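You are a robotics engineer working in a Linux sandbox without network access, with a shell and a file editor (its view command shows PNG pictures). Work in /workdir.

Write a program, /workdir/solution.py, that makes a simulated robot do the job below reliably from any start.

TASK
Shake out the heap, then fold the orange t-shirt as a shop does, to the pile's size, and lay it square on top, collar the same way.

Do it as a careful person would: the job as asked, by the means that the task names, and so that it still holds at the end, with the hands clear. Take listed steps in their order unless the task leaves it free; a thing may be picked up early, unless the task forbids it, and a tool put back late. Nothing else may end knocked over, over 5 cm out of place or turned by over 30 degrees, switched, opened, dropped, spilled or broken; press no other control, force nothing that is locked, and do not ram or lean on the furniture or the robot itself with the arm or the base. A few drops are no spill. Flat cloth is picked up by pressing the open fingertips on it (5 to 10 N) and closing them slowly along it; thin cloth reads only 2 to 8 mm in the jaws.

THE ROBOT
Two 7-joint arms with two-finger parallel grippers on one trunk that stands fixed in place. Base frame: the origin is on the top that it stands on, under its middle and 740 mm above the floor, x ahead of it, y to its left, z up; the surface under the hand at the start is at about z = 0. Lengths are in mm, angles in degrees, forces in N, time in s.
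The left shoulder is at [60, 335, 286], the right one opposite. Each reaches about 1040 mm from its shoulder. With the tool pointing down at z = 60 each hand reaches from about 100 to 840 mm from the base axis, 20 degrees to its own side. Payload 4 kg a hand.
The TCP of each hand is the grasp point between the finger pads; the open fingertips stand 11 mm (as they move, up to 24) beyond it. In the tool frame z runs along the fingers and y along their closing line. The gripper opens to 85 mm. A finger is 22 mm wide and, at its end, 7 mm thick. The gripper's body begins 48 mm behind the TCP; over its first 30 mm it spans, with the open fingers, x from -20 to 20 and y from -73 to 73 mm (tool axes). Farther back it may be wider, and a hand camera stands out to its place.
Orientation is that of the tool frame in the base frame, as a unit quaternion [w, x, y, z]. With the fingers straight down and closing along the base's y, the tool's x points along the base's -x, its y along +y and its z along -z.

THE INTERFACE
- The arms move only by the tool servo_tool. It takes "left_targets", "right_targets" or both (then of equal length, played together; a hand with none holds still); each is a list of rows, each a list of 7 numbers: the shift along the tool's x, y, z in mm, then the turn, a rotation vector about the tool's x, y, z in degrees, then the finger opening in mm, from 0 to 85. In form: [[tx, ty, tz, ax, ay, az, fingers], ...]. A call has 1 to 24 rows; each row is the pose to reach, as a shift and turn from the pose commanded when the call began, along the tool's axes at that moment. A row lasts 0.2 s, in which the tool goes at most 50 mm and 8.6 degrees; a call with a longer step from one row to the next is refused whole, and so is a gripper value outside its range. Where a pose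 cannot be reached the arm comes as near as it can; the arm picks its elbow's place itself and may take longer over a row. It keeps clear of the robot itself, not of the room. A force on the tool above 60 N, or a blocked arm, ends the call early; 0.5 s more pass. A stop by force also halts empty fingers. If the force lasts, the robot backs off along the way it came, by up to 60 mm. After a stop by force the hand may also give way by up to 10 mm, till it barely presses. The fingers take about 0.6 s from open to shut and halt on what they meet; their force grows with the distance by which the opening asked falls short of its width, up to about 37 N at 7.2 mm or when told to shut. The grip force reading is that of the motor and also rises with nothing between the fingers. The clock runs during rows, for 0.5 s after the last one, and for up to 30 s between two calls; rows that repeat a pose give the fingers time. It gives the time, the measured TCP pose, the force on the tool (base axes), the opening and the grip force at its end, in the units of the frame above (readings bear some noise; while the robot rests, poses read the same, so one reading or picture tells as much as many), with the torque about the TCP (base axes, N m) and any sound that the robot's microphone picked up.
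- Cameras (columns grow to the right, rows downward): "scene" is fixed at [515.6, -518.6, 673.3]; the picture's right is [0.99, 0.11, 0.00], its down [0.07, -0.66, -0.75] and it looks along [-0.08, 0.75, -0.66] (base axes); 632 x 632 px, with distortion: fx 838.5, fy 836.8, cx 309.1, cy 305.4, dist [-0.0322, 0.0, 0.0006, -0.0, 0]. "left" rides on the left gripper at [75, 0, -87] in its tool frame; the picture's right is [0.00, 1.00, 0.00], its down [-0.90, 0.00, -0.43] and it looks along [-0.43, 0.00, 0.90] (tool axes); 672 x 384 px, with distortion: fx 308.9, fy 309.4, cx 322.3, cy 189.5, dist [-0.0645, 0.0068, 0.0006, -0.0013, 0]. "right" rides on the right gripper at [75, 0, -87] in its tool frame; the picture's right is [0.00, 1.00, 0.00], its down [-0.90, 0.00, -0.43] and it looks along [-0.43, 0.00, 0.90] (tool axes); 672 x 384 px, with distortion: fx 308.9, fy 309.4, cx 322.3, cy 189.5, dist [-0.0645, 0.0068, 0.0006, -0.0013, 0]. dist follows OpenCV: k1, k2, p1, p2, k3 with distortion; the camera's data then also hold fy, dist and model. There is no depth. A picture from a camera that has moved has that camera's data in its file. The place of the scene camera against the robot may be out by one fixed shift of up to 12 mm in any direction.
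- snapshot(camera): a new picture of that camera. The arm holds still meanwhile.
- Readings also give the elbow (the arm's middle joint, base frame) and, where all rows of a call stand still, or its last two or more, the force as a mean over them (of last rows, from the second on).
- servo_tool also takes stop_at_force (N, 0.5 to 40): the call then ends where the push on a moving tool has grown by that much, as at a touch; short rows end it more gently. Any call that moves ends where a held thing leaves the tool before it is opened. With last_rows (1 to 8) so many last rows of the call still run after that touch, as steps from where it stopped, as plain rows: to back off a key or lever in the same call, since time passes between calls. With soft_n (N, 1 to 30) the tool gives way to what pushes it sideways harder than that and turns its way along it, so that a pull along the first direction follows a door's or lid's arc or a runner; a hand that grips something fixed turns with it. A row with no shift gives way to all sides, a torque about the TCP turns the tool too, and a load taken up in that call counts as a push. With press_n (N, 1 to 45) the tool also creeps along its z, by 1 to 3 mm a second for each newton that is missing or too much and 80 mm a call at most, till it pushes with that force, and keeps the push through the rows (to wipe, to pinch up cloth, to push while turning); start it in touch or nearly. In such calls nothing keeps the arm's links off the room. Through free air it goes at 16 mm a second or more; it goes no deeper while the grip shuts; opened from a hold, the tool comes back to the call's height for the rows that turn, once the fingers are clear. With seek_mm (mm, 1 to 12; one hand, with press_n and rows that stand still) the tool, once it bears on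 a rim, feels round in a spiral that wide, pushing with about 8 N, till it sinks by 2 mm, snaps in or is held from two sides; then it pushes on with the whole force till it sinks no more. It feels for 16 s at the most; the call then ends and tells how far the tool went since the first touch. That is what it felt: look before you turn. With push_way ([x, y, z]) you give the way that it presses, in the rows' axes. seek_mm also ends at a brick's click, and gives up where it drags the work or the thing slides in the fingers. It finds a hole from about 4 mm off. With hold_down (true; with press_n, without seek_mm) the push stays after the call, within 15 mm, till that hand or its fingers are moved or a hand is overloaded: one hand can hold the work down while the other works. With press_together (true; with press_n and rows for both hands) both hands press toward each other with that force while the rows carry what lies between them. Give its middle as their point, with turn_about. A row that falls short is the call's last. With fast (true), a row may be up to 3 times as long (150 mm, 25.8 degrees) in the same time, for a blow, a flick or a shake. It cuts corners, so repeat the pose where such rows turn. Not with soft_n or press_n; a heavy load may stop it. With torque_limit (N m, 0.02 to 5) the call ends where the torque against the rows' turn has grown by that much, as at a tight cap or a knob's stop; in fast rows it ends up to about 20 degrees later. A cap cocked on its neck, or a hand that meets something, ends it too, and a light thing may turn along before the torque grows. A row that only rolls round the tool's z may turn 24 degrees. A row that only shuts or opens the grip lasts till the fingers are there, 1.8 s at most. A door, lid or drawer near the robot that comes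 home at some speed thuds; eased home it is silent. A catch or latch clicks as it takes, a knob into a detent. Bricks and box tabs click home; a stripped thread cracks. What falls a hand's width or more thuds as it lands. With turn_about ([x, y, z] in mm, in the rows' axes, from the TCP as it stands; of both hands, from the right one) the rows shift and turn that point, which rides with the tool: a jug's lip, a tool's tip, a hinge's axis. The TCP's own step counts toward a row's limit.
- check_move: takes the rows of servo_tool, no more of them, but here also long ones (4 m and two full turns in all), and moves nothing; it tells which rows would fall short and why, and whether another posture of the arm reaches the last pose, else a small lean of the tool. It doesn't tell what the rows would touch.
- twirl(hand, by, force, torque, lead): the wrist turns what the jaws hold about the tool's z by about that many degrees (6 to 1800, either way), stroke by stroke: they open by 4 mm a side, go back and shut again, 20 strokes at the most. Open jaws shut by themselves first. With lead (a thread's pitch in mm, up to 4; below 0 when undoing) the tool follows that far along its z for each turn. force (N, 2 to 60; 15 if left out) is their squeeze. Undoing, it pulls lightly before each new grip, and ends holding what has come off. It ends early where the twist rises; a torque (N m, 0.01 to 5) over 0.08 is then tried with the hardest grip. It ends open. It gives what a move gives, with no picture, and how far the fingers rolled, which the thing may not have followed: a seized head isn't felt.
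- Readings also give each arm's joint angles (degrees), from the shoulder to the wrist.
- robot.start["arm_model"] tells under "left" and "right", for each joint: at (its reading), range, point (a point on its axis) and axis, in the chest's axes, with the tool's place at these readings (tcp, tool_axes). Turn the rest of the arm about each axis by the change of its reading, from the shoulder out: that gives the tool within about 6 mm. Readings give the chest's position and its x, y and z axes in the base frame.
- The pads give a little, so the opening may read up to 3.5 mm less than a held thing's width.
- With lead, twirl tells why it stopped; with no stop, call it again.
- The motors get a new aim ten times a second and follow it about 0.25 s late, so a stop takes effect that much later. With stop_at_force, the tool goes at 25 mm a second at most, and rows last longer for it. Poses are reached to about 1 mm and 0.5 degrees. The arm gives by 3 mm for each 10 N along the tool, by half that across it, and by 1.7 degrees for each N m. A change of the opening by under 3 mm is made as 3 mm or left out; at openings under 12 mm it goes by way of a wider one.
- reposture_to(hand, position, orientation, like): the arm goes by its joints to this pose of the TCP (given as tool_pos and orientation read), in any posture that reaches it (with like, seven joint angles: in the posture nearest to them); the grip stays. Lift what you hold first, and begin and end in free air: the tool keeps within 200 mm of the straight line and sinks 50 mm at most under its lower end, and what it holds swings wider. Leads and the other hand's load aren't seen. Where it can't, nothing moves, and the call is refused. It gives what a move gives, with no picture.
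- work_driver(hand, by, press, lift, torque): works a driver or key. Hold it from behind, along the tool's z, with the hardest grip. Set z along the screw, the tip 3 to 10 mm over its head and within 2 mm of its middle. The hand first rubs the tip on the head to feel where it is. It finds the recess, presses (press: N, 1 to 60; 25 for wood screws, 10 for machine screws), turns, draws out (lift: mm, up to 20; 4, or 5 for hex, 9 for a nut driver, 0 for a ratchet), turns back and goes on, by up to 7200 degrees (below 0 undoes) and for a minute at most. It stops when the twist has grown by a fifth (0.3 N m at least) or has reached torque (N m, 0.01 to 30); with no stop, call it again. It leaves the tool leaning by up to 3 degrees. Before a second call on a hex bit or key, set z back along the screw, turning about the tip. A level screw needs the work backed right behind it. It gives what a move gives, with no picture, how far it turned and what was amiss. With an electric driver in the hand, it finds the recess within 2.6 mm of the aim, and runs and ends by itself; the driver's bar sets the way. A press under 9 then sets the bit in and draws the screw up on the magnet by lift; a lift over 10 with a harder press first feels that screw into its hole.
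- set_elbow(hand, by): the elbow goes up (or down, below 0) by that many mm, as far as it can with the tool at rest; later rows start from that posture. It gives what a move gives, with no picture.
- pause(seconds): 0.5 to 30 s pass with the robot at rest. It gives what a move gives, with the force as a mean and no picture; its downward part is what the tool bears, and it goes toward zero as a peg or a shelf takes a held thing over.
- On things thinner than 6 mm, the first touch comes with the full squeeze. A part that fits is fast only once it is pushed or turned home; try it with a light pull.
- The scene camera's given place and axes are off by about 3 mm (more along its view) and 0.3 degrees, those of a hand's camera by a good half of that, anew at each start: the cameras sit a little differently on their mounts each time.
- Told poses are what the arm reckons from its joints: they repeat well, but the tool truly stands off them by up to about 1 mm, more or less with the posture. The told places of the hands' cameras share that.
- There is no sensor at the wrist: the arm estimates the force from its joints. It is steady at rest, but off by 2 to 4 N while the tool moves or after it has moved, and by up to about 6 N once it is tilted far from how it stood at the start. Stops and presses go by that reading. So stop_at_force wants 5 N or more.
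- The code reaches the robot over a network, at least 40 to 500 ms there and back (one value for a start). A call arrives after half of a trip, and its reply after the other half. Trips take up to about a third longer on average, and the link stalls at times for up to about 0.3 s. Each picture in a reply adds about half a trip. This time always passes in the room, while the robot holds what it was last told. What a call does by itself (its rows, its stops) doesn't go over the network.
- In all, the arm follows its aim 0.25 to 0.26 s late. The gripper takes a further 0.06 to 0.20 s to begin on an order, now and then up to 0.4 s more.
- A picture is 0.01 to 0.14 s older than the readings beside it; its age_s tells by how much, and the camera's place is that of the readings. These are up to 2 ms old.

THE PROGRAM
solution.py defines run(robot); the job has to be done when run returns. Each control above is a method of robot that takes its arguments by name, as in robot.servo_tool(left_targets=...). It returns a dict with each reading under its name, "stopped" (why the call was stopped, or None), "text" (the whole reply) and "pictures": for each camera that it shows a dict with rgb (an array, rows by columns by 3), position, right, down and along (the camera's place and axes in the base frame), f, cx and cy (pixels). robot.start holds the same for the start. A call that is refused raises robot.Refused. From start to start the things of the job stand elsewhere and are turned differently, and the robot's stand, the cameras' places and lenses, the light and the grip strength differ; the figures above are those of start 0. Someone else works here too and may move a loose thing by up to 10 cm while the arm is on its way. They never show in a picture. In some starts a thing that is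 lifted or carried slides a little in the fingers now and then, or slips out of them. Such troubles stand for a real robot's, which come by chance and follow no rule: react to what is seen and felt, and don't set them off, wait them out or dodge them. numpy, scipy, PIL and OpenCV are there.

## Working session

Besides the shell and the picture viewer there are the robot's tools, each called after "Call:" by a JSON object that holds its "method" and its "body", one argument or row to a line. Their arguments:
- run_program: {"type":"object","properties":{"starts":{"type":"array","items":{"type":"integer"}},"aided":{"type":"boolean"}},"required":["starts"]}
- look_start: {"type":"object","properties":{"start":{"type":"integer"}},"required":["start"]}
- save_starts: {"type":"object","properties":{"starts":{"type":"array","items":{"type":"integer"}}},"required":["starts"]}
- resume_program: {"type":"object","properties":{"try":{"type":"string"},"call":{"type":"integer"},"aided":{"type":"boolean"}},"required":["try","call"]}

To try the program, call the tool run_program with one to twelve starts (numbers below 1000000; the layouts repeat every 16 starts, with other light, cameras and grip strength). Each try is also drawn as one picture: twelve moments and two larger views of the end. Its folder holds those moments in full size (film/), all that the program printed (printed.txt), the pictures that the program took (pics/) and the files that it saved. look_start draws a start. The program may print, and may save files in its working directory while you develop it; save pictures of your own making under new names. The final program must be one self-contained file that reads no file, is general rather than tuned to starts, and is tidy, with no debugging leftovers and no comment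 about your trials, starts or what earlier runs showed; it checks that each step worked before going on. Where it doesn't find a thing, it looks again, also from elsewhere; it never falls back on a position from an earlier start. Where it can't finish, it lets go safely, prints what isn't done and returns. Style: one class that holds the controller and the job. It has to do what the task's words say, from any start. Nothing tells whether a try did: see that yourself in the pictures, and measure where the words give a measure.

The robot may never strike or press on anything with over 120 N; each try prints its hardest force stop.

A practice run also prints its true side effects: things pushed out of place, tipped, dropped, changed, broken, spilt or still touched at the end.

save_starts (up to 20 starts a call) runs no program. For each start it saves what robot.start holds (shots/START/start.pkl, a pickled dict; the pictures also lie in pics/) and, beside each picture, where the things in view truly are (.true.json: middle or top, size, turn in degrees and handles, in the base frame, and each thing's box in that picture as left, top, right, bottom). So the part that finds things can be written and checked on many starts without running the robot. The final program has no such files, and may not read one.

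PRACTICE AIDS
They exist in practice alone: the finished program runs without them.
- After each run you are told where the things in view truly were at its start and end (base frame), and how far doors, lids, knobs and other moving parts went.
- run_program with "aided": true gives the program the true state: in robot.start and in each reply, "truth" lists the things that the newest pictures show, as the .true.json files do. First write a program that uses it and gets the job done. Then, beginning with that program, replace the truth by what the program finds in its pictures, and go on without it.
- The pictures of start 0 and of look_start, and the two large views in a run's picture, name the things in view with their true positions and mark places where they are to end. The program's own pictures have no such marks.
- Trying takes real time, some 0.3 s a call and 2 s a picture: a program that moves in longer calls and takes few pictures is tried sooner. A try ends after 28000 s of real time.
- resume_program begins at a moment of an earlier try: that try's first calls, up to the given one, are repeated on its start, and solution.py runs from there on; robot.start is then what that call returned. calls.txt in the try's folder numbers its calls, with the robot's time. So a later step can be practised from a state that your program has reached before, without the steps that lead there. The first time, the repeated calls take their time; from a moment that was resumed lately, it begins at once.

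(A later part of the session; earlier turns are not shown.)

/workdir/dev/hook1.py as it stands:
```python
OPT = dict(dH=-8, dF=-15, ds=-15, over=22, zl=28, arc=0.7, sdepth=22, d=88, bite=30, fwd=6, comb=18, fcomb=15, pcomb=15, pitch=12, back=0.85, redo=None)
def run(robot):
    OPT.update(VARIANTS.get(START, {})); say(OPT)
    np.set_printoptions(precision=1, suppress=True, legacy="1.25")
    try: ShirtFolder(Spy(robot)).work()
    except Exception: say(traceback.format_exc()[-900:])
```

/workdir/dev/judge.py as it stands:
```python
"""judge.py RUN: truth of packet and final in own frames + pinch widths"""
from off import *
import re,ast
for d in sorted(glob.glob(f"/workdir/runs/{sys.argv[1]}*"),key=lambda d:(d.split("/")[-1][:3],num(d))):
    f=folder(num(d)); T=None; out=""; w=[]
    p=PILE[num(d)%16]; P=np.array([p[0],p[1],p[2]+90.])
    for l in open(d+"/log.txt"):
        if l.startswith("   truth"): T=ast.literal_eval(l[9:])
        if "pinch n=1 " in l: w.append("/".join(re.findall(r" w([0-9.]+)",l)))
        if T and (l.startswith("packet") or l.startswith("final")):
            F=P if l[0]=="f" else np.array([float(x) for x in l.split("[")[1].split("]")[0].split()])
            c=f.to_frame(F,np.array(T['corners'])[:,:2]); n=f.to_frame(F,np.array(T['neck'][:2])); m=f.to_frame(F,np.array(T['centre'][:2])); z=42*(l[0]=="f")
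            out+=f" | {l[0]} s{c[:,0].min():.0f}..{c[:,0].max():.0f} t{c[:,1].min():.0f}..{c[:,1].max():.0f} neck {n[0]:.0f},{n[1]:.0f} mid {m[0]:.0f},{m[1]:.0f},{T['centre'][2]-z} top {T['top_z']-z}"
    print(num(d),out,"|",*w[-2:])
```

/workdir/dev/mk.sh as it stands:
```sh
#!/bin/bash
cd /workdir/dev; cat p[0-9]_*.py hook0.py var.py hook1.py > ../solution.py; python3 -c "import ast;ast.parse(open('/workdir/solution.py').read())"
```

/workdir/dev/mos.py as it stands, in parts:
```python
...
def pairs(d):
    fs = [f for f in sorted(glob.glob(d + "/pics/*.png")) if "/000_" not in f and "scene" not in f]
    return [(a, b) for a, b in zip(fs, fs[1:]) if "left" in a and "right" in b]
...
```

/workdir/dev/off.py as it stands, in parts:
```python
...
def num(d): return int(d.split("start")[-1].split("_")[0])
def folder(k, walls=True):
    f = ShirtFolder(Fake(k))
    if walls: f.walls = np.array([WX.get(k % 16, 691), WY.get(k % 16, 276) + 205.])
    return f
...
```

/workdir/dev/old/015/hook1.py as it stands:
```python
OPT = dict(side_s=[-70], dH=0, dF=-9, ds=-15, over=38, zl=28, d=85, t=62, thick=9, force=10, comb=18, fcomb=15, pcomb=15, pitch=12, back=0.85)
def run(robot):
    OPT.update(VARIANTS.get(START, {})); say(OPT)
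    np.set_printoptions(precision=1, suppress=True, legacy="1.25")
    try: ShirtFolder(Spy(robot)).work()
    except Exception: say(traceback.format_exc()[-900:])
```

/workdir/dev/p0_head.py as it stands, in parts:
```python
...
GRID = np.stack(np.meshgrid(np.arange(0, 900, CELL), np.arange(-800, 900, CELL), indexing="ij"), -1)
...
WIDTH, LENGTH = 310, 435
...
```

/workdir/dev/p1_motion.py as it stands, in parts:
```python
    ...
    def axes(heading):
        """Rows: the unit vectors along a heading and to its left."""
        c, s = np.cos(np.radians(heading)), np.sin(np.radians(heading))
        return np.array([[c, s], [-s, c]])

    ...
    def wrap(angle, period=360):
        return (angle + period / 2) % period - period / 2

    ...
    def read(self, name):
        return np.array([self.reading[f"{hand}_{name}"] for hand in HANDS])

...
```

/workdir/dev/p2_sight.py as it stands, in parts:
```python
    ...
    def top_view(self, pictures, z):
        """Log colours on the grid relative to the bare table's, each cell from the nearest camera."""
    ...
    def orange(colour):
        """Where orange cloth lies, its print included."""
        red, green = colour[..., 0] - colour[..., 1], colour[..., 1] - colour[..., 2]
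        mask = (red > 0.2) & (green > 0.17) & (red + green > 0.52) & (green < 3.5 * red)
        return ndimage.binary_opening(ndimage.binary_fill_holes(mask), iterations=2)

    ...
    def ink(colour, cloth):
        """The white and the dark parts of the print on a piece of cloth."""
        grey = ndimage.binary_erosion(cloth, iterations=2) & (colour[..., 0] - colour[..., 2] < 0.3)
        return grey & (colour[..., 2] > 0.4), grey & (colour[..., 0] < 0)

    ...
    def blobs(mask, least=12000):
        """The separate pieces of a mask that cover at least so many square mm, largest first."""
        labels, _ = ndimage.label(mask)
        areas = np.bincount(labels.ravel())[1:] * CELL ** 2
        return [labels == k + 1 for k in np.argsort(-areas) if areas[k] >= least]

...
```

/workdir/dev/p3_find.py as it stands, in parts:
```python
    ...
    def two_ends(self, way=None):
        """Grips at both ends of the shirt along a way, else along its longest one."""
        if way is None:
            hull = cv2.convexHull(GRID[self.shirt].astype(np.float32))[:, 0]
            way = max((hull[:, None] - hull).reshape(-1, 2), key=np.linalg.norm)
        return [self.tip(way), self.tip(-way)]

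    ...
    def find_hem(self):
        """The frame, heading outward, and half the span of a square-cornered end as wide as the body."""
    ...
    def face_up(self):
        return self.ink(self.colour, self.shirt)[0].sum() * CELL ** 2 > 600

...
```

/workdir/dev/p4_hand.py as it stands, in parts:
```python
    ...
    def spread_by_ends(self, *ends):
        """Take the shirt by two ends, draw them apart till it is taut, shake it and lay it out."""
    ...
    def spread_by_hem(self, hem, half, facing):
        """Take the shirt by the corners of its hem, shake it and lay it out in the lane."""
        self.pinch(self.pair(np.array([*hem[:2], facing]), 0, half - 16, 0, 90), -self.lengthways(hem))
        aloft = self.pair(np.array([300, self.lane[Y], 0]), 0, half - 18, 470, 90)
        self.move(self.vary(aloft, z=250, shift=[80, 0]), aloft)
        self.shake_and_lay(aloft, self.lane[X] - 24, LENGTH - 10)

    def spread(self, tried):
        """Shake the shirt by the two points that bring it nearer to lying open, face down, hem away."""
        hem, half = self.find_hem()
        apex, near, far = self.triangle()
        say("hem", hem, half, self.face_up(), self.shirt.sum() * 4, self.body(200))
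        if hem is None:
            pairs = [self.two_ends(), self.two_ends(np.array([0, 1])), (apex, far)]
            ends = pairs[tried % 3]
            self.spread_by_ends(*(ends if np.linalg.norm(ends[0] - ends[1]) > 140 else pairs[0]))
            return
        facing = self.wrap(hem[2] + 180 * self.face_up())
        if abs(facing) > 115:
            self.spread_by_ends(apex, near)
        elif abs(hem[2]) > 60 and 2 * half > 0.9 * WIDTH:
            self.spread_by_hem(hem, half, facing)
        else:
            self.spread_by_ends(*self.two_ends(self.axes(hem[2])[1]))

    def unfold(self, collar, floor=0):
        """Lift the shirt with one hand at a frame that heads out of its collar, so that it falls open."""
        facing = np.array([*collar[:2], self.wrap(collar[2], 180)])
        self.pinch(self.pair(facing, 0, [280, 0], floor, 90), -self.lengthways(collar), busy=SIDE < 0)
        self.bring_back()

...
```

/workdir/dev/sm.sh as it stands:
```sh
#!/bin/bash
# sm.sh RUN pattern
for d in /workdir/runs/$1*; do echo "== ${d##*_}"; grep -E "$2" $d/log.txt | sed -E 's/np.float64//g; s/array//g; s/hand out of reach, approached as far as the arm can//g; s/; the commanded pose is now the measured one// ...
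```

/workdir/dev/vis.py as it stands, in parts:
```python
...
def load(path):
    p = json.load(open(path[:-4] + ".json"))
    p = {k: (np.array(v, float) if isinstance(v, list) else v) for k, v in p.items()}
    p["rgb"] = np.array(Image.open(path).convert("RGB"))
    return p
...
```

View /tmp/v.png

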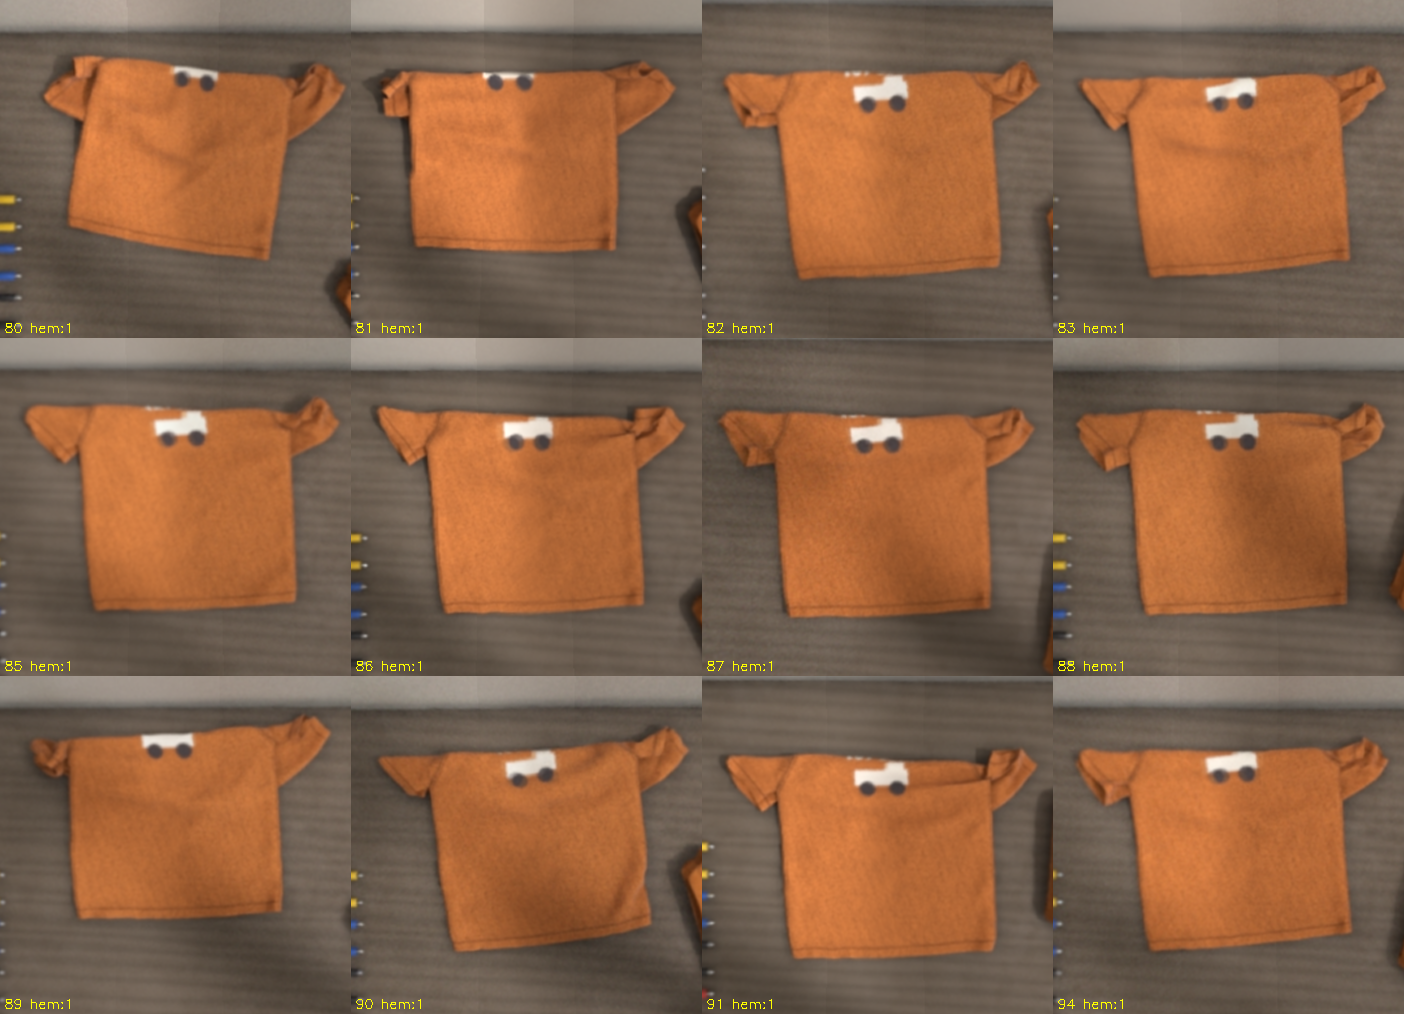

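```bash
cd /workdir/dev && python - <<'E'
s=open('p4_hand.py').read()
a=s.index('        facing = self.wrap(hem[2] + 180 * self.face_up())'); b=s.index('    def unfold')
s=s[:a].replace('''else pairs[0]))
            return
''','''else pairs[0]))
''')+'''        elif abs(hem[2]) > 60 and 2 * half > 0.9 * WIDTH:
            facing = self.wrap(hem[2] + 180 * self.face_up())
            self.spread_by_hem(hem, half, facing if abs(facing) < 115 else self.wrap(facing, 180))
        elif abs(hem[2]) < 60 and self.face_up():
            self.spread_by_ends(apex, near)
        else:
            self.spread_by_ends(*self.two_ends(self.axes(hem[2])[1]))

'''+s[b:]
open('p4_hand.py','w').write(s)
E
python dry.py 015_start80 | cut -c1-150; bash mk.sh
cat > t_hem.py <<'E'
from off import *
import re
np.set_printoptions(precision=0, suppress=True, legacy="1.25")
for d in sorted(sum([glob.glob(f"/workdir/runs/{r}*") for r in sys.argv[1:]],[])):
    f=folder(num(d)); files=[x for x in sorted(glob.glob(d+"/pics/*.png")) if "/000_" not in x]; n=0; out=""
    for l in open(d+"/log.txt"):
        if re.match(r"#\d+ snap",l): n+=1
        if l.split(" ")[0] in ("hem","strip","packet"):
            pics=[load(x) for x in files[n-2:n]]
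            f.colour,_=f.top_view(pics,6); m=np.mean([p["position"][:2] for p in pics],axis=0)
            f.shirt=min(f.blobs(f.orange(f.colour)),key=lambda b:np.linalg.norm(GRID[b].mean(0)-m))
            h,half=f.find_hem(); out+=f" | {l[:3]} "+("-" if h is None else f"{h[2]:.0f}/{half:.0f}")+f" ink{f.ink(f.colour,f.shirt)[0].sum()*4}"
    print(num(d),out)
E
python t_hem.py 013 015
```

```text
survey [692. 484.] [ 264.7 -358.2   31.4] [224.7 187.3] 40.049821432078225 [590.   14.2   0. ]
hem None 0 False 27916 (array([ 651.6, -110.6,  -42.5]), 213.1000169581122, 132.54419254193076)
hem [372.   27.  169.5] 153.57408635573907 False 94500 (array([655. , -29.2, -16.4]), 302.01969503544996, 371.80867843894305)
open [587.1  12.2  -0.7] 440.64509204447427 298.0377998382646
flap [-69.6 -70.5] [147.1 149. ]
flap [-68.3 -69.4] [87.1 91. ]
flap [-288.4 -294.6] [206.5 193.6]
flap [-274.4 -252.4] [90.7 91.1]
strip [590.2  11.4  -1.1] 435.35755327351796 178.15383482527255 [[88.0, 90.0], [83.0, 87.0], [89.0, 89.0], [89.0, 91.0], [90.0, 86.0]]
packet [502.3  16.1  -1.1] [229.2 205.6] [-88.    3.1] [479.   16.6   4.6]
final 12.910671770281027 [ 4.1 -2.3] -3.338813541546699
DONE
sim 130.1 cpu 7.510236740112305
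64  | hem - ink0 | hem -177/148 ink0 | hem 3/148 ink0 | str - ink0 | pac - ink0
65  | hem - ink0 | hem -175/153 ink0 | hem 4/148 ink0 | str - ink0 | pac - ink4276
66  | hem - ink0 | hem -175/152 ink0 | hem 0/149 ink0 | str - ink0 | pac - ink5092
67  | hem - ink0 | hem -175/153 ink0 | hem 1/146 ink0 | str - ink0 | pac - ink0
68  | hem - ink0 | hem -177/154 ink0 | hem 2/150 ink0 | str - ink0 | pac - ink0
71  | hem - ink0 | hem -176/152 ink0 | hem 0/151 ink0 | str - ink0 | pac - ink0
72  | hem - ink0 | hem -177/150 ink0 | hem -0/147 ink0 | str - ink0
73  | hem - ink0 | hem -177/153 ink0 | hem 2/149 ink0 | str - ink0 | pac - ink0
74  | hem - ink0 | hem -175/150 ink0 | hem 0/146 ink0 | str - ink0 | pac - ink0
75  | hem - ink0 | hem -176/151 ink0 | hem 3/149 ink0 | str - ink0 | pac - ink0
76  | hem - ink0 | hem - ink0 | hem 180/154 ink0 | hem -3/152 ink0 | str - ink0 | pac - ink3424
77  | hem - ink0 | hem -176/152 ink0 | hem 0/148 ink0 | str - ink0 | pac - ink4660
80  | hem - ink0 | hem 169/154 ink0 | hem -2/147 ink0 | str - ink0 | pac - ink4040
81  | hem - ink0 | hem 179/148 ink0 | hem -3/146 ink0 | str - ink0 | pac - ink3864
82  | hem - ink0 | hem -176/147 ink0 | hem -1/153 ink0 | str - ink0 | pac - ink4116
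83  | hem - ink0 | hem -174/152 ink0 | hem 1/149 ink0 | str - ink0 | pac - ink4236
85  | hem - ink0 | hem -177/148 ink0 | hem 1/150 ink0 | str - ink0 | pac - ink4912
86  | hem - ink0 | hem -178/147 ink0 | hem 2/148 ink0 | str - ink0 | pac - ink4268
87  | hem - ink0 | hem -177/152 ink0 | hem -0/149 ink0 | str - ink0 | pac - ink3752
88  | hem - ink0 | hem -176/151 ink0 | hem 159/112 ink0 | str - ink0 | pac - ink4076
89  | hem - ink0 | hem -177/153 ink0 | hem 2/147 ink0
90  | hem - ink0 | hem -172/150 ink0 | hem 2/144 ink0 | str - ink0 | pac - ink3560
91  | hem - ink0 | hem -178/149 ink0 | hem 1/149 ink0 | str - ink0 | pac - ink3864
94  | hem - ink0 | hem -174/153 ink0 | hem 2/147 ink0 | str - ink0 | pac - ink4368
```

Call:
{"method": "run_program", "body": {
  "starts": [96,97,98,99,100,101,102,103,104,105,106,108],
  "aided": true
}}

```text
start 96: the program ran to its end; ended at 186 s after 101 calls; force stops 0; side effects: none; picture: runs/016_start96/film.png
truly, at the start (base frame, mm): orange t-shirt middle [576.0, -36.0, 32.0], its own corners (two of the hem, then the upper outer ends) [[497.0, -29.0, 1.0], [570.0, -32.0, 1.0], [611.0, -141.0, 1.0], [532.0, 48.0, 1.0]], the middle of its top edge [656.0, -70.0, 5.0], 21% lying open; yellow plug middle [436.0, 276.0, 6.0], turned -179.0 degrees; yellow plug middle [394.0, 276.0, 6.0], turned -1.0 degrees; blue plug middle [361.0, 276.0, 6.0], turned -179.0 degrees; blue plug middle [319.0, 276.0, 6.0], turned -1.0 degrees; black plug middle [286.0, 276.0, 6.0], turned -179.0 degrees; yellow lead middle [415.0, 358.0, 3.0]; black plug middle [244.0, 276.0, 6.0], turned -1.0 degrees; blue lead middle [340.0, 358.0, 3.0]; red plug middle [211.0, 276.0, 6.0], turned -179.0 degrees; black lead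 middle [265.0, 358.0, 3.0]; red plug middle [169.0, 276.0, 6.0], turned -1.0 degrees; folded orange t-shirt middle [269.0, -360.0, 31.0], turned -57.0 degrees; folded orange t-shirt middle [274.0, -355.0, 10.0], turned -60.0 degrees; red lead middle [190.0, 358.0, 3.0]
truly, at the end (base frame, mm): orange t-shirt middle [228.0, -348.0, 58.0], its own corners (two of the hem, then the upper outer ends) [[294.0, -292.0, 48.0], [330.0, -342.0, 53.0], [219.0, -390.0, 55.0], [209.0, -333.0, 71.0]], the middle of its top edge [324.0, -314.0, 45.0], 25% lying open

start 97: the program ran to its end; ended at 196 s after 81 calls; force stops 0; side effects: none; picture: runs/016_start97/film.png
truly, at the start (base frame, mm): orange t-shirt middle [531.0, -15.0, 32.0], its own corners (two of the hem, then the upper outer ends) [[452.0, -10.0, 1.0], [525.0, -11.0, 1.0], [568.0, -119.0, 1.0], [486.0, 68.0, 1.0]], the middle of its top edge [612.0, -47.0, 5.0], 21% lying open; yellow plug middle [436.0, 276.0, 6.0], turned -179.0 degrees; yellow plug middle [394.0, 276.0, 6.0], turned -1.0 degrees; blue plug middle [361.0, 276.0, 6.0], turned -179.0 degrees; folded orange t-shirt middle [360.0, -370.0, 31.0], turned -71.0 degrees; blue plug middle [319.0, 276.0, 6.0], turned -1.0 degrees; folded orange t-shirt middle [369.0, -360.0, 10.0], turned -73.0 degrees; black plug middle [286.0, 276.0, 6.0], turned -179.0 degrees; yellow lead middle [415.0, 358.0, 3.0]; blue lead middle [340.0, 358.0, 3.0]; black lead middle [265.0, 358.0, 3.0]
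truly, at the end (base frame, mm): orange t-shirt middle [350.0, -373.0, 57.0], its own corners (two of the hem, then the upper outer ends) [[437.0, -328.0, 48.0], [452.0, -365.0, 47.0], [313.0, -400.0, 53.0], [362.0, -382.0, 65.0]], the middle of its top edge [460.0, -343.0, 45.0], 26% lying open; folded orange t-shirt middle [360.0, -370.0, 31.0], turned -71.0 degrees

start 98: the program ran to its end; ended at 163 s after 81 calls; force stops 0; side effects: none; picture: runs/016_start98/film.png
truly, at the start (base frame, mm): orange t-shirt middle [597.0, 95.0, 32.0], its own corners (two of the hem, then the upper outer ends) [[520.0, 117.0, 1.0], [592.0, 100.0, 1.0], [611.0, -15.0, 1.0], [570.0, 186.0, 1.0]], the middle of its top edge [669.0, 46.0, 5.0], 21% lying open; blue plug middle [411.0, 326.0, 6.0], turned -179.0 degrees; yellow plug middle [444.0, 326.0, 6.0], turned -1.0 degrees; blue plug middle [369.0, 326.0, 6.0], turned -1.0 degrees; black plug middle [336.0, 326.0, 6.0], turned -179.0 degrees; yellow plug middle [486.0, 326.0, 6.0], turned -179.0 degrees; black plug middle [294.0, 326.0, 6.0], turned -1.0 degrees; red plug middle [261.0, 326.0, 6.0], turned -179.0 degrees; blue lead middle [390.0, 408.0, 3.0]; yellow lead middle [465.0, 408.0, 3.0]; red plug middle [219.0, 326.0, 6.0], turned -1.0 degrees; black lead middle [315.0, 408.0, 3.0]; folded orange t-shirt middle [346.0, -325.0, 31.0], turned -81.0 degrees; red lead middle [240.0, 408.0, 3.0]; folded orange t-shirt middle [357.0, -314.0, 10.0], turned -84.0 degrees
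truly, at the end (base frame, mm): orange t-shirt middle [338.0, -326.0, 56.0], its own corners (two of the hem, then the upper outer ends) [[432.0, -297.0, 55.0], [442.0, -330.0, 52.0], [324.0, -306.0, 47.0], [360.0, -359.0, 58.0]], the middle of its top edge [447.0, -312.0, 50.0], 26% lying open; folded orange t-shirt middle [346.0, -325.0, 31.0], turned -81.0 degrees

start 99: the program ran to its end; ended at 169 s after 82 calls; force stops 0; side effects: none; picture: runs/016_start99/film.png
truly, at the start (base frame, mm): orange t-shirt middle [562.0, -39.0, 32.0], its own corners (two of the hem, then the upper outer ends) [[483.0, -28.0, 1.0], [556.0, -35.0, 1.0], [590.0, -146.0, 1.0], [523.0, 47.0, 1.0]], the middle of its top edge [640.0, -78.0, 5.0], 21% lying open; yellow plug middle [436.0, 276.0, 6.0], turned -179.0 degrees; yellow plug middle [394.0, 276.0, 6.0], turned -1.0 degrees; blue plug middle [361.0, 276.0, 6.0], turned -179.0 degrees; blue plug middle [319.0, 276.0, 6.0], turned -1.0 degrees; black plug middle [286.0, 276.0, 6.0], turned -179.0 degrees; yellow lead middle [415.0, 358.0, 3.0]; black plug middle [244.0, 276.0, 6.0], turned -1.0 degrees; blue lead middle [340.0, 358.0, 3.0]; red plug middle [211.0, 276.0, 6.0], turned -179.0 degrees; folded orange t-shirt middle [427.0, -438.0, 31.0], turned -86.0 degrees; black lead middle [265.0, 358.0, 3.0]; folded orange t-shirt middle [439.0, -431.0, 10.0], turned -88.0 degrees
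truly, at the end (base frame, mm): orange t-shirt middle [422.0, -437.0, 56.0], its own corners (two of the hem, then the upper outer ends) [[508.0, -416.0, 50.0], [499.0, -462.0, 47.0], [420.0, -402.0, 50.0], [445.0, -470.0, 55.0]], the middle of its top edge [528.0, -437.0, 46.0], 25% lying open; folded orange t-shirt middle [427.0, -438.0, 31.0], turned -86.0 degrees

start 100: the program ran to its end; ended at 172 s after 83 calls; force stops 0; side effects: none; picture: runs/016_start100/film.png
truly, at the start (base frame, mm): orange t-shirt middle [557.0, -21.0, 32.0], its own corners (two of the hem, then the upper outer ends) [[478.0, -21.0, 1.0], [551.0, -17.0, 1.0], [602.0, -122.0, 1.0], [506.0, 59.0, 1.0]], the middle of its top edge [640.0, -48.0, 5.0], 21% lying open; yellow plug middle [436.0, 276.0, 6.0], turned -179.0 degrees; yellow plug middle [394.0, 276.0, 6.0], turned -1.0 degrees; blue plug middle [361.0, 276.0, 6.0], turned -179.0 degrees; blue plug middle [319.0, 276.0, 6.0], turned -1.0 degrees; black plug middle [286.0, 276.0, 6.0], turned -179.0 degrees; yellow lead middle [415.0, 358.0, 3.0]; black plug middle [244.0, 276.0, 6.0], turned -1.0 degrees; blue lead middle [340.0, 358.0, 3.0]; red plug middle [211.0, 276.0, 6.0], turned -179.0 degrees; folded orange t-shirt middle [298.0, -408.0, 31.0], turned -95.0 degrees; black lead middle [265.0, 358.0, 3.0]; folded orange t-shirt middle [308.0, -409.0, 10.0], turned -97.0 degrees; red plug middle [169.0, 276.0, 6.0], turned -1.0 degrees
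truly, at the end (base frame, mm): orange t-shirt middle [285.0, -410.0, 58.0], its own corners (two of the hem, then the upper outer ends) [[377.0, -412.0, 49.0], [369.0, -439.0, 45.0], [243.0, -393.0, 47.0], [279.0, -432.0, 52.0]], the middle of its top edge [400.0, -422.0, 44.0], 26% lying open; folded orange t-shirt middle [298.0, -408.0, 31.0], turned -95.0 degrees; folded orange t-shirt middle [308.0, -409.0, 10.0], turned -97.0 degrees

start 101: the program ran to its end; ended at 399 s after 180 calls; force stops 0; side effects: none; picture: runs/016_start101/film.png
truly, at the start (base frame, mm): orange t-shirt middle [561.0, 63.0, 32.0], its own corners (two of the hem, then the upper outer ends) [[481.0, 55.0, 1.0], [554.0, 66.0, 1.0], [614.0, -34.0, 1.0], [503.0, 138.0, 1.0]], the middle of its top edge [645.0, 43.0, 5.0], 21% lying open; yellow plug middle [436.0, 276.0, 6.0], turned -179.0 degrees; yellow plug middle [394.0, 276.0, 6.0], turned -1.0 degrees; blue plug middle [361.0, 276.0, 6.0], turned -179.0 degrees; yellow lead middle [415.0, 358.0, 3.0]; blue plug middle [319.0, 276.0, 6.0], turned -1.0 degrees; blue lead middle [340.0, 358.0, 3.0]; black plug middle [286.0, 276.0, 6.0], turned -179.0 degrees; black plug middle [244.0, 276.0, 6.0], turned -1.0 degrees; black lead middle [265.0, 358.0, 3.0]; red plug middle [211.0, 276.0, 6.0], turned -179.0 degrees; folded orange t-shirt middle [435.0, -417.0, 31.0], turned -105.0 degrees; red lead middle [190.0, 358.0, 3.0]; red plug middle [169.0, 276.0, 6.0], turned -1.0 degrees; folded orange t-shirt middle [444.0, -417.0, 10.0], turned -107.0 degrees
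truly, at the end (base frame, mm): orange t-shirt middle [424.0, -410.0, 58.0], its own corners (two of the hem, then the upper outer ends) [[531.0, -409.0, 46.0], [493.0, -459.0, 48.0], [396.0, -413.0, 46.0], [403.0, -419.0, 57.0]], the middle of its top edge [543.0, -440.0, 48.0], 27% lying open; folded orange t-shirt middle [435.0, -417.0, 31.0], turned -105.0 degrees

start 102: the program ran to its end; ended at 187 s after 85 calls; force stops 1, the hardest at 60 N; side effects: none; picture: runs/016_start102/film.png
truly, at the start (base frame, mm): orange t-shirt middle [513.0, -63.0, 32.0], its own corners (two of the hem, then the upper outer ends) [[439.0, -92.0, 1.0], [506.0, -62.0, 1.0], [590.0, -142.0, 1.0], [437.0, -7.0, 1.0]], the middle of its top edge [600.0, -59.0, 5.0], 21% lying open; yellow plug middle [436.0, 226.0, 6.0], turned -179.0 degrees; yellow plug middle [394.0, 226.0, 6.0], turned -1.0 degrees; blue plug middle [361.0, 226.0, 6.0], turned -179.0 degrees; blue plug middle [319.0, 226.0, 6.0], turned -1.0 degrees; yellow lead middle [415.0, 308.0, 3.0]; folded orange t-shirt middle [288.0, -421.0, 31.0], turned -65.0 degrees; blue lead middle [340.0, 308.0, 3.0]; folded orange t-shirt middle [295.0, -415.0, 10.0], turned -68.0 degrees
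truly, at the end (base frame, mm): orange t-shirt middle [280.0, -423.0, 57.0], its own corners (two of the hem, then the upper outer ends) [[360.0, -343.0, 46.0], [372.0, -408.0, 45.0], [268.0, -481.0, 52.0], [280.0, -439.0, 59.0]], the middle of its top edge [383.0, -369.0, 45.0], 26% lying open; folded orange t-shirt middle [288.0, -421.0, 31.0], turned -65.0 degrees

start 103: the program ran to its end; ended at 261 s after 113 calls; force stops 0; side effects: none; picture: runs/016_start103/film.png
truly, at the start (base frame, mm): orange t-shirt middle [602.0, 296.0, 32.0], its own corners (two of the hem, then the upper outer ends) [[526.0, 273.0, 1.0], [594.0, 297.0, 1.0], [673.0, 211.0, 1.0], [530.0, 358.0, 1.0]], the middle of its top edge [689.0, 293.0, 5.0], 21% lying open; blue plug middle [411.0, 526.0, 6.0], turned -179.0 degrees; yellow plug middle [444.0, 526.0, 6.0], turned -1.0 degrees; blue plug middle [369.0, 526.0, 6.0], turned -1.0 degrees; black plug middle [336.0, 526.0, 6.0], turned -179.0 degrees; yellow plug middle [486.0, 526.0, 6.0], turned -179.0 degrees; black plug middle [294.0, 526.0, 6.0], turned -1.0 degrees; blue lead middle [390.0, 608.0, 3.0]; yellow lead middle [465.0, 608.0, 3.0]; black lead middle [315.0, 608.0, 3.0]; folded orange t-shirt middle [319.0, -172.0, 31.0], turned -100.0 degrees; folded orange t-shirt middle [329.0, -175.0, 10.0], turned -102.0 degrees
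truly, at the end (base frame, mm): orange t-shirt middle [312.0, -167.0, 56.0], its own corners (two of the hem, then the upper outer ends) [[408.0, -169.0, 46.0], [379.0, -215.0, 46.0], [291.0, -178.0, 53.0], [317.0, -147.0, 48.0]], the middle of its top edge [430.0, -186.0, 43.0], 28% lying open; folded orange t-shirt middle [319.0, -172.0, 31.0], turned -100.0 degrees

start 104: the program ran to its end; ended at 201 s after 86 calls; force stops 0; side effects: none; picture: runs/016_start104/film.png
truly, at the start (base frame, mm): orange t-shirt middle [470.0, 251.0, 32.0], its own corners (two of the hem, then the upper outer ends) [[393.0, 229.0, 1.0], [463.0, 253.0, 1.0], [540.0, 165.0, 1.0], [399.0, 314.0, 1.0]], the middle of its top edge [557.0, 247.0, 5.0], 20% lying open; folded orange t-shirt middle [310.0, -152.0, 31.0], turned -110.0 degrees; folded orange t-shirt middle [319.0, -149.0, 10.0], turned -113.0 degrees; yellow plug middle [336.0, 476.0, 6.0], turned -179.0 degrees; yellow plug middle [294.0, 476.0, 6.0], turned -1.0 degrees; yellow lead middle [315.0, 558.0, 3.0]; blue plug middle [261.0, 476.0, 6.0], turned -179.0 degrees; black plug middle [186.0, 476.0, 6.0], turned -179.0 degrees
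truly, at the end (base frame, mm): orange t-shirt middle [306.0, -146.0, 58.0], its own corners (two of the hem, then the upper outer ends) [[395.0, -162.0, 55.0], [360.0, -190.0, 51.0], [310.0, -120.0, 56.0], [338.0, -179.0, 71.0]], the middle of its top edge [382.0, -181.0, 79.0], 23% lying open; folded orange t-shirt middle [310.0, -152.0, 31.0], turned -110.0 degrees; folded orange t-shirt middle [319.0, -149.0, 10.0], turned -113.0 degrees

start 105: the program ran to its end; ended at 206 s after 91 calls; force stops 0; side effects: none; picture: runs/016_start105/film.png
truly, at the start (base frame, mm): orange t-shirt middle [544.0, 249.0, 32.0], its own corners (two of the hem, then the upper outer ends) [[465.0, 254.0, 1.0], [538.0, 253.0, 1.0], [581.0, 144.0, 1.0], [499.0, 332.0, 1.0]], the middle of its top edge [625.0, 216.0, 5.0], 21% lying open; folded orange t-shirt middle [396.0, -211.0, 31.0], turned -121.0 degrees; yellow plug middle [436.0, 476.0, 6.0], turned -179.0 degrees; yellow plug middle [394.0, 476.0, 6.0], turned -1.0 degrees; blue plug middle [361.0, 476.0, 6.0], turned -179.0 degrees; folded orange t-shirt middle [404.0, -208.0, 10.0], turned -123.0 degrees; blue plug middle [319.0, 476.0, 6.0], turned -1.0 degrees; black plug middle [286.0, 476.0, 6.0], turned -179.0 degrees; yellow lead middle [415.0, 558.0, 3.0]; blue lead middle [340.0, 558.0, 3.0]; black lead middle [265.0, 558.0, 3.0]
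truly, at the end (base frame, mm): orange t-shirt middle [390.0, -205.0, 56.0], its own corners (two of the hem, then the upper outer ends) [[487.0, -219.0, 49.0], [446.0, -280.0, 47.0], [363.0, -181.0, 49.0], [384.0, -163.0, 46.0]], the middle of its top edge [483.0, -269.0, 43.0], 28% lying open; folded orange t-shirt middle [396.0, -211.0, 31.0], turned -121.0 degrees

start 106: the program ran to its end; ended at 183 s after 82 calls; force stops 0; side effects: none; picture: runs/016_start106/film.png
truly, at the start (base frame, mm): orange t-shirt middle [466.0, 149.0, 32.0], its own corners (two of the hem, then the upper outer ends) [[389.0, 168.0, 1.0], [461.0, 154.0, 1.0], [485.0, 40.0, 1.0], [436.0, 239.0, 1.0]], the middle of its top edge [540.0, 103.0, 5.0], 21% lying open; folded orange t-shirt middle [331.0, -203.0, 31.0], turned -73.0 degrees; folded orange t-shirt middle [341.0, -192.0, 10.0], turned -76.0 degrees; yellow plug middle [386.0, 426.0, 6.0], turned -179.0 degrees; yellow plug middle [344.0, 426.0, 6.0], turned -1.0 degrees; blue plug middle [311.0, 426.0, 6.0], turned -179.0 degrees; blue plug middle [269.0, 426.0, 6.0], turned -1.0 degrees; yellow lead middle [365.0, 508.0, 3.0]; black plug middle [236.0, 426.0, 6.0], turned -179.0 degrees; blue lead middle [290.0, 508.0, 3.0]
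truly, at the end (base frame, mm): orange t-shirt middle [321.0, -202.0, 56.0], its own corners (two of the hem, then the upper outer ends) [[402.0, -142.0, 50.0], [417.0, -216.0, 50.0], [295.0, -249.0, 46.0], [302.0, -179.0, 55.0]], the middle of its top edge [436.0, -168.0, 43.0], 28% lying open

start 108: the program ran to its end; ended at 190 s after 82 calls; force stops 0; side effects: none; picture: runs/016_start108/film.png
truly, at the start (base frame, mm): orange t-shirt middle [536.0, -18.0, 32.0], its own corners (two of the hem, then the upper outer ends) [[458.0, -32.0, 1.0], [529.0, -16.0, 1.0], [597.0, -111.0, 1.0], [472.0, 52.0, 1.0]], the middle of its top edge [622.0, -31.0, 5.0], 21% lying open; yellow plug middle [436.0, 226.0, 6.0], turned -179.0 degrees; yellow plug middle [394.0, 226.0, 6.0], turned -1.0 degrees; blue plug middle [361.0, 226.0, 6.0], turned -179.0 degrees; folded orange t-shirt middle [342.0, -460.0, 31.0], turned -100.0 degrees; blue plug middle [319.0, 226.0, 6.0], turned -1.0 degrees; folded orange t-shirt middle [352.0, -463.0, 10.0], turned -103.0 degrees; yellow lead middle [415.0, 308.0, 3.0]; black plug middle [286.0, 226.0, 6.0], turned -179.0 degrees; blue lead middle [340.0, 308.0, 3.0]; black lead middle [265.0, 308.0, 3.0]; red plug middle [211.0, 226.0, 6.0], turned -179.0 degrees; red plug middle [169.0, 226.0, 6.0], turned -1.0 degrees; red lead middle [190.0, 308.0, 3.0]
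truly, at the end (base frame, mm): orange t-shirt middle [337.0, -453.0, 57.0], its own corners (two of the hem, then the upper outer ends) [[439.0, -450.0, 56.0], [429.0, -511.0, 50.0], [333.0, -455.0, 47.0], [348.0, -455.0, 51.0]], the middle of its top edge [447.0, -471.0, 48.0], 27% lying open; folded orange t-shirt middle [342.0, -460.0, 31.0], turned -100.0 degrees
```

```bash
cd /workdir/dev && python judge.py 016; bash sm.sh 016 "^(Interr|Starting|DONE|final|strip|Trace|open)|STOP" 150 | sed -E 's/([0-9]+\.[0-9])[0-9]+/\1/g; s/\.0//g'; python stage.py 016 final 4
```

```text
96  | p s-105..102 t-99..97 neck 95,-10 mid -8,-3,15 top 42 | 2.7/4.4 7.1/7.1
97  | p s-106..104 t-90..92 neck 105,-11 mid -11,-0,17 top 50 | f s-96..99 t-97..93 neck 103,-7 mid -10,0,15 top 47 | 4.5/4.8 6.9/7.2
98  | p s-105..105 t-97..93 neck 101,-5 mid -9,-1,14 top 37 | f s-96..87 t-91..99 neck 102,-3 mid -8,0,14 top 43 | 2.9/4.3 7.2/8.1
99  | p s-102..103 t-95..92 neck 96,-4 mid -8,1,14 top 40 | f s-97..92 t-92..97 neck 101,-6 mid -5,1,14 top 42 | 3.3/2.9 6.4/7.3
100  | p s-95..100 t-101..102 neck 105,-9 mid -16,-4,16 top 50 | f s-89..89 t-104..102 neck 103,-5 mid -13,-3,16 top 48 | 2.4/4.3 7.3/6.5
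101  | p s-106..94 t-100..105 neck 104,-1 mid -20,-1,17 top 52 | f s-94..93 t-100..109 neck 110,6 mid -12,4,16 top 48 | 3.8/3.8 6.6/6.3
102  | p s-104..108 t-95..89 neck 106,4 mid -11,-1,16 top 49 | f s-93..96 t-97..97 neck 108,7 mid -8,2,15 top 49 | 2.8/4.4 8.0/7.2
103  | p s-102..102 t-101..96 neck 107,8 mid -11,3,16 top 46 | f s-94..87 t-101..104 neck 112,5 mid -8,4,14 top 41 | 3.2/3.6 7.2/6.4
104  | p s-101..98 t-89..78 neck 56,-18 mid -9,1,16 top 58 | f s-94..90 t-83..89 neck 78,-3 mid -6,4,16 top 51 | 2.0/4.1 6.8/7.1
105  | p s-104..97 t-105..103 neck 103,-13 mid -13,1,15 top 41 | f s-93..95 t-105..104 neck 104,-5 mid -8,2,14 top 42 | 3.0/4.6 7.2/6.5
106  | p s-102..99 t-99..100 neck 108,1 mid -11,4,15 top 44 | f s-97..91 t-100..101 neck 111,3 mid -9,4,14 top 45 | 4.8/4.3 7.6/4.8
108  | p s-98..106 t-100..96 neck 105,0 mid -7,0,16 top 47 | f s-93..95 t-94..102 neck 105,7 mid -6,6,15 top 46 | 2.9/3.6 7.5/7.5
== start100
#18 [38] servo attempt/spread/spread_by_ends n=15 | 300,207,465 F1,-5,0 w3.5 E22,340,705 J6,-5,-18,82,-2,102,147 | 300,-227,465 F-1,2,2 w4.1 E1,-293
open [593.8 -13.6 0.2] 439.9 308
strip [597.4 -5.3 1.3] 432.9 181.1 [[76, 78], [86, 86], [96, 94], [90, 94], [78, 82]]
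final 12.6 [ 4.3 -0.4] -0.9
DONE
== start101
#18 [40.6] servo attempt/spread/spread_by_ends n=15 | 299,217,465 F-2,1,1 w0 E17,339,704 J4,-6,-18,82,-2,103,147 | 299,-232,465 F-2,-1,1 w3.5 E115,-
#30 [71.6] servo attempt/spread/spread_by_ends n=21 | 301,154,465 F-1,-2,0 w4.9 E56,337,707 J-10,0,-45,77,0,103,143 | 301,-171,465 F0,3,1 w4.5 E112,-4
#46 [104] servo attempt/spread/spread_by_ends n=15 | 299,194,465 F0,-6,2 w2.8 E19,330,705 J-8,-5,-32,81,-3,102,149 | 301,-210,466 F-1,8,-1 w6.3 E84,
#92 [209.5] servo attempt/spread/spread_by_ends n=15 | 300,204,464 F-2,-6,1 w3.1 E14,308,704 J-35,-6,-53,81,-5,104,153 | 300,-216,465 F-1,4,0 w3.8 E9,
open [595.8 -10.2 1.1] 439.1 300.1
strip [597.9 -1.6 2.3] 434 186.3 [[85, 84], [90, 92], [100, 98], [92, 94], [82, 84]]
final 19.9 [5.6 1.6] -2.3
DONE
== start102
#18 [39.2] servo attempt/spread/spread_by_ends n=15 | 300,179,465 F2,-4,2 w2 E44,349,706 J37,-3,5,81,0,102,144 | 299,-265,465 F1,5,-3 w5.2 E-3,-313,
#21 [47.6] servo spread_by_ends/shake_and_lay/let_go n=7 | 615,174,42 F2,0,2 w25.2 E371,218,546 J21,52,9,77,-8,52,151 | 615,-260,40 F0,0,-1 w26 E391
Interrupted: stopped in row 2 (left hand): the force on the tool passed its limit at 60 N (the readings are from after the stop)
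open [598.2 -45.6 0.6] 442.6 298
strip [601.3 -44.4 1.7] 440.4 170.2 [[83, 81], [85, 85], [86, 88], [85, 85], [79, 79]]
final 6.1 [ 5.7 -2. ] -2.1
DONE
== start103
#20 [48.6] servo attempt/spread/spread_by_ends n=15 | 300,423,465 F0,-1,0 w0 E10,323,704 J-14,-7,6,84,1,103,144 | 300,-41,465 F-1,-1,0 w2.4 E199,-32
#37 [86] servo attempt/spread/spread_by_ends n=15 | 300,411,465 F-2,-4,0 w3.6 E2,344,702 J8,-8,22,85,3,103,140 | 299,-27,465 F-1,1,0 w2.8 E247,-316,
#52 [120.3] servo attempt/spread/spread_by_ends n=15 | 300,412,464 F-1,-5,-1 w2.8 E9,320,703 J-17,-7,2,84,0,103,145 | 299,-30,465 F0,4,-1 w4 E246,-3
open [650.2 181.7 -4.2] 438.8 301
strip [653.8 183.9 -4.2] 438.5 183.6 [[85, 78], [87, 88], [94, 95], [93, 92], [94, 84]]
final 12.1 [5.8 2.2] -1.2
DONE
== start104
#21 [49.2] servo attempt/spread/spread_by_ends n=15 | 300,442,465 F1,-5,0 w2.7 E18,326,705 J-13,-6,11,83,1,103,143 | 300,-10,466 F0,6,0 w3.1 E209,-299
open [535.8 218.2 3.2] 434.3 306.3
strip [538.6 224.7 3.3] 422.4 146.4 [[77, 82], [77, 77], [75, 71], [67, 70], [62, 68]]
final -0.5 [ 6.8 -4.2] 0.3
DONE
== start105
#20 [46.2] servo attempt/spread/spread_by_ends n=15 | 300,410,465 F1,-4,1 w2.3 E11,313,703 J-25,-7,-4,84,-1,103,146 | 299,-33,465 F0,6,0 w4.6 E210,-32
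open [635.6 186.9 -0.2] 437.7 310
strip [638. 189.9 0. ] 435.9 185 [[88, 82], [94, 96], [96, 96], [90, 90], [88, 86]]
Interrupted: the cloth was missed
final 11.2 [6.6 3.9] -1.9
DONE
== start106
#19 [39.9] servo attempt/spread/spread_by_ends n=15 | 300,368,464 F-1,-4,0 w2.8 E-5,332,702 J-3,-9,6,86,0,103,144 | 299,-74,466 F0,4,-1 w5.2 E213,-361
open [574.1 145.2 0.2] 436.2 310
strip [578.3 149.2 1.3] 437.5 189.1 [[93, 87], [95, 95], [93, 99], [92, 89], [89, 81]]
final 8.2 [6.1 1.5] 2.8
DONE
== start108
open [590.7 -62.8 1.1] 439.6 304.1
strip [594.3 -57.7 2.1] 440.2 175.2 [[83, 82], [87, 87], [89, 89], [85, 85], [79, 81]]
final 12.2 [5.9 2.1] 0.8
DONE
== start96
open [594.3 17.6 0.9] 439.1 306.1
strip [598.2 24.3 1.6] 439.8 178.2 [[82, 88], [89, 88], [93, 91], [88, 88], [78, 84]]
#75 [151.1] servo stack/attempt/carry_to_pile n=18 | 218,-286,218 F-2,1,0 w6.8 E101,80,622 J82,37,17,75,-22,54,-87 | 274,-406,218 F-1,0,1 w6.8 E251,-2
Interrupted: stopped in row 15 (left hand): the arm was blocked (arm near the other arm)
#76 [152.6] servo attempt/put_down/bring_back n=18 | 220,-284,330 F0,1,0 w6.8 E98,114,645 J82,31,19,65,-20,67,-91 | 272,-403,361 F-1,0,0 w6.8 E128,-23
#79 [160.1] servo find_shirt/look/hover n=8 | 281,-183,253 F-2,0,1 w48.8 E323,224,597 J24,43,-70,85,42,61,-99 | 346,-311,284 F0,-2,1 w48.8 E199,-127,6
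Starting over: the shirt was not found
== start97
open [598. -4.3 0.1] 438 310
strip [600.8 2.7 1.1] 437.9 180.1 [[82, 84], [89, 89], [93, 93], [89, 89], [82, 84]]
final 4.6 [ 3.6 -2.1] -1.5
DONE
== start98
open [594. 41.8 0.2] 436.2 320
strip [597.5 43.8 0.6] 436.1 181 [[80, 82], [87, 87], [92, 92], [91, 91], [86, 88]]
final 7 [ 5. -3.2] -4.4
DONE
== start99
open [595.9 -8.6 0. ] 435.8 318
strip [597.9 -5.6 0.5] 435.5 179 [[82, 78], [86, 86], [91, 95], [90, 88], [86, 82]]
final 2.9 [ 3.5 -4.1] -1.5
DONE
```

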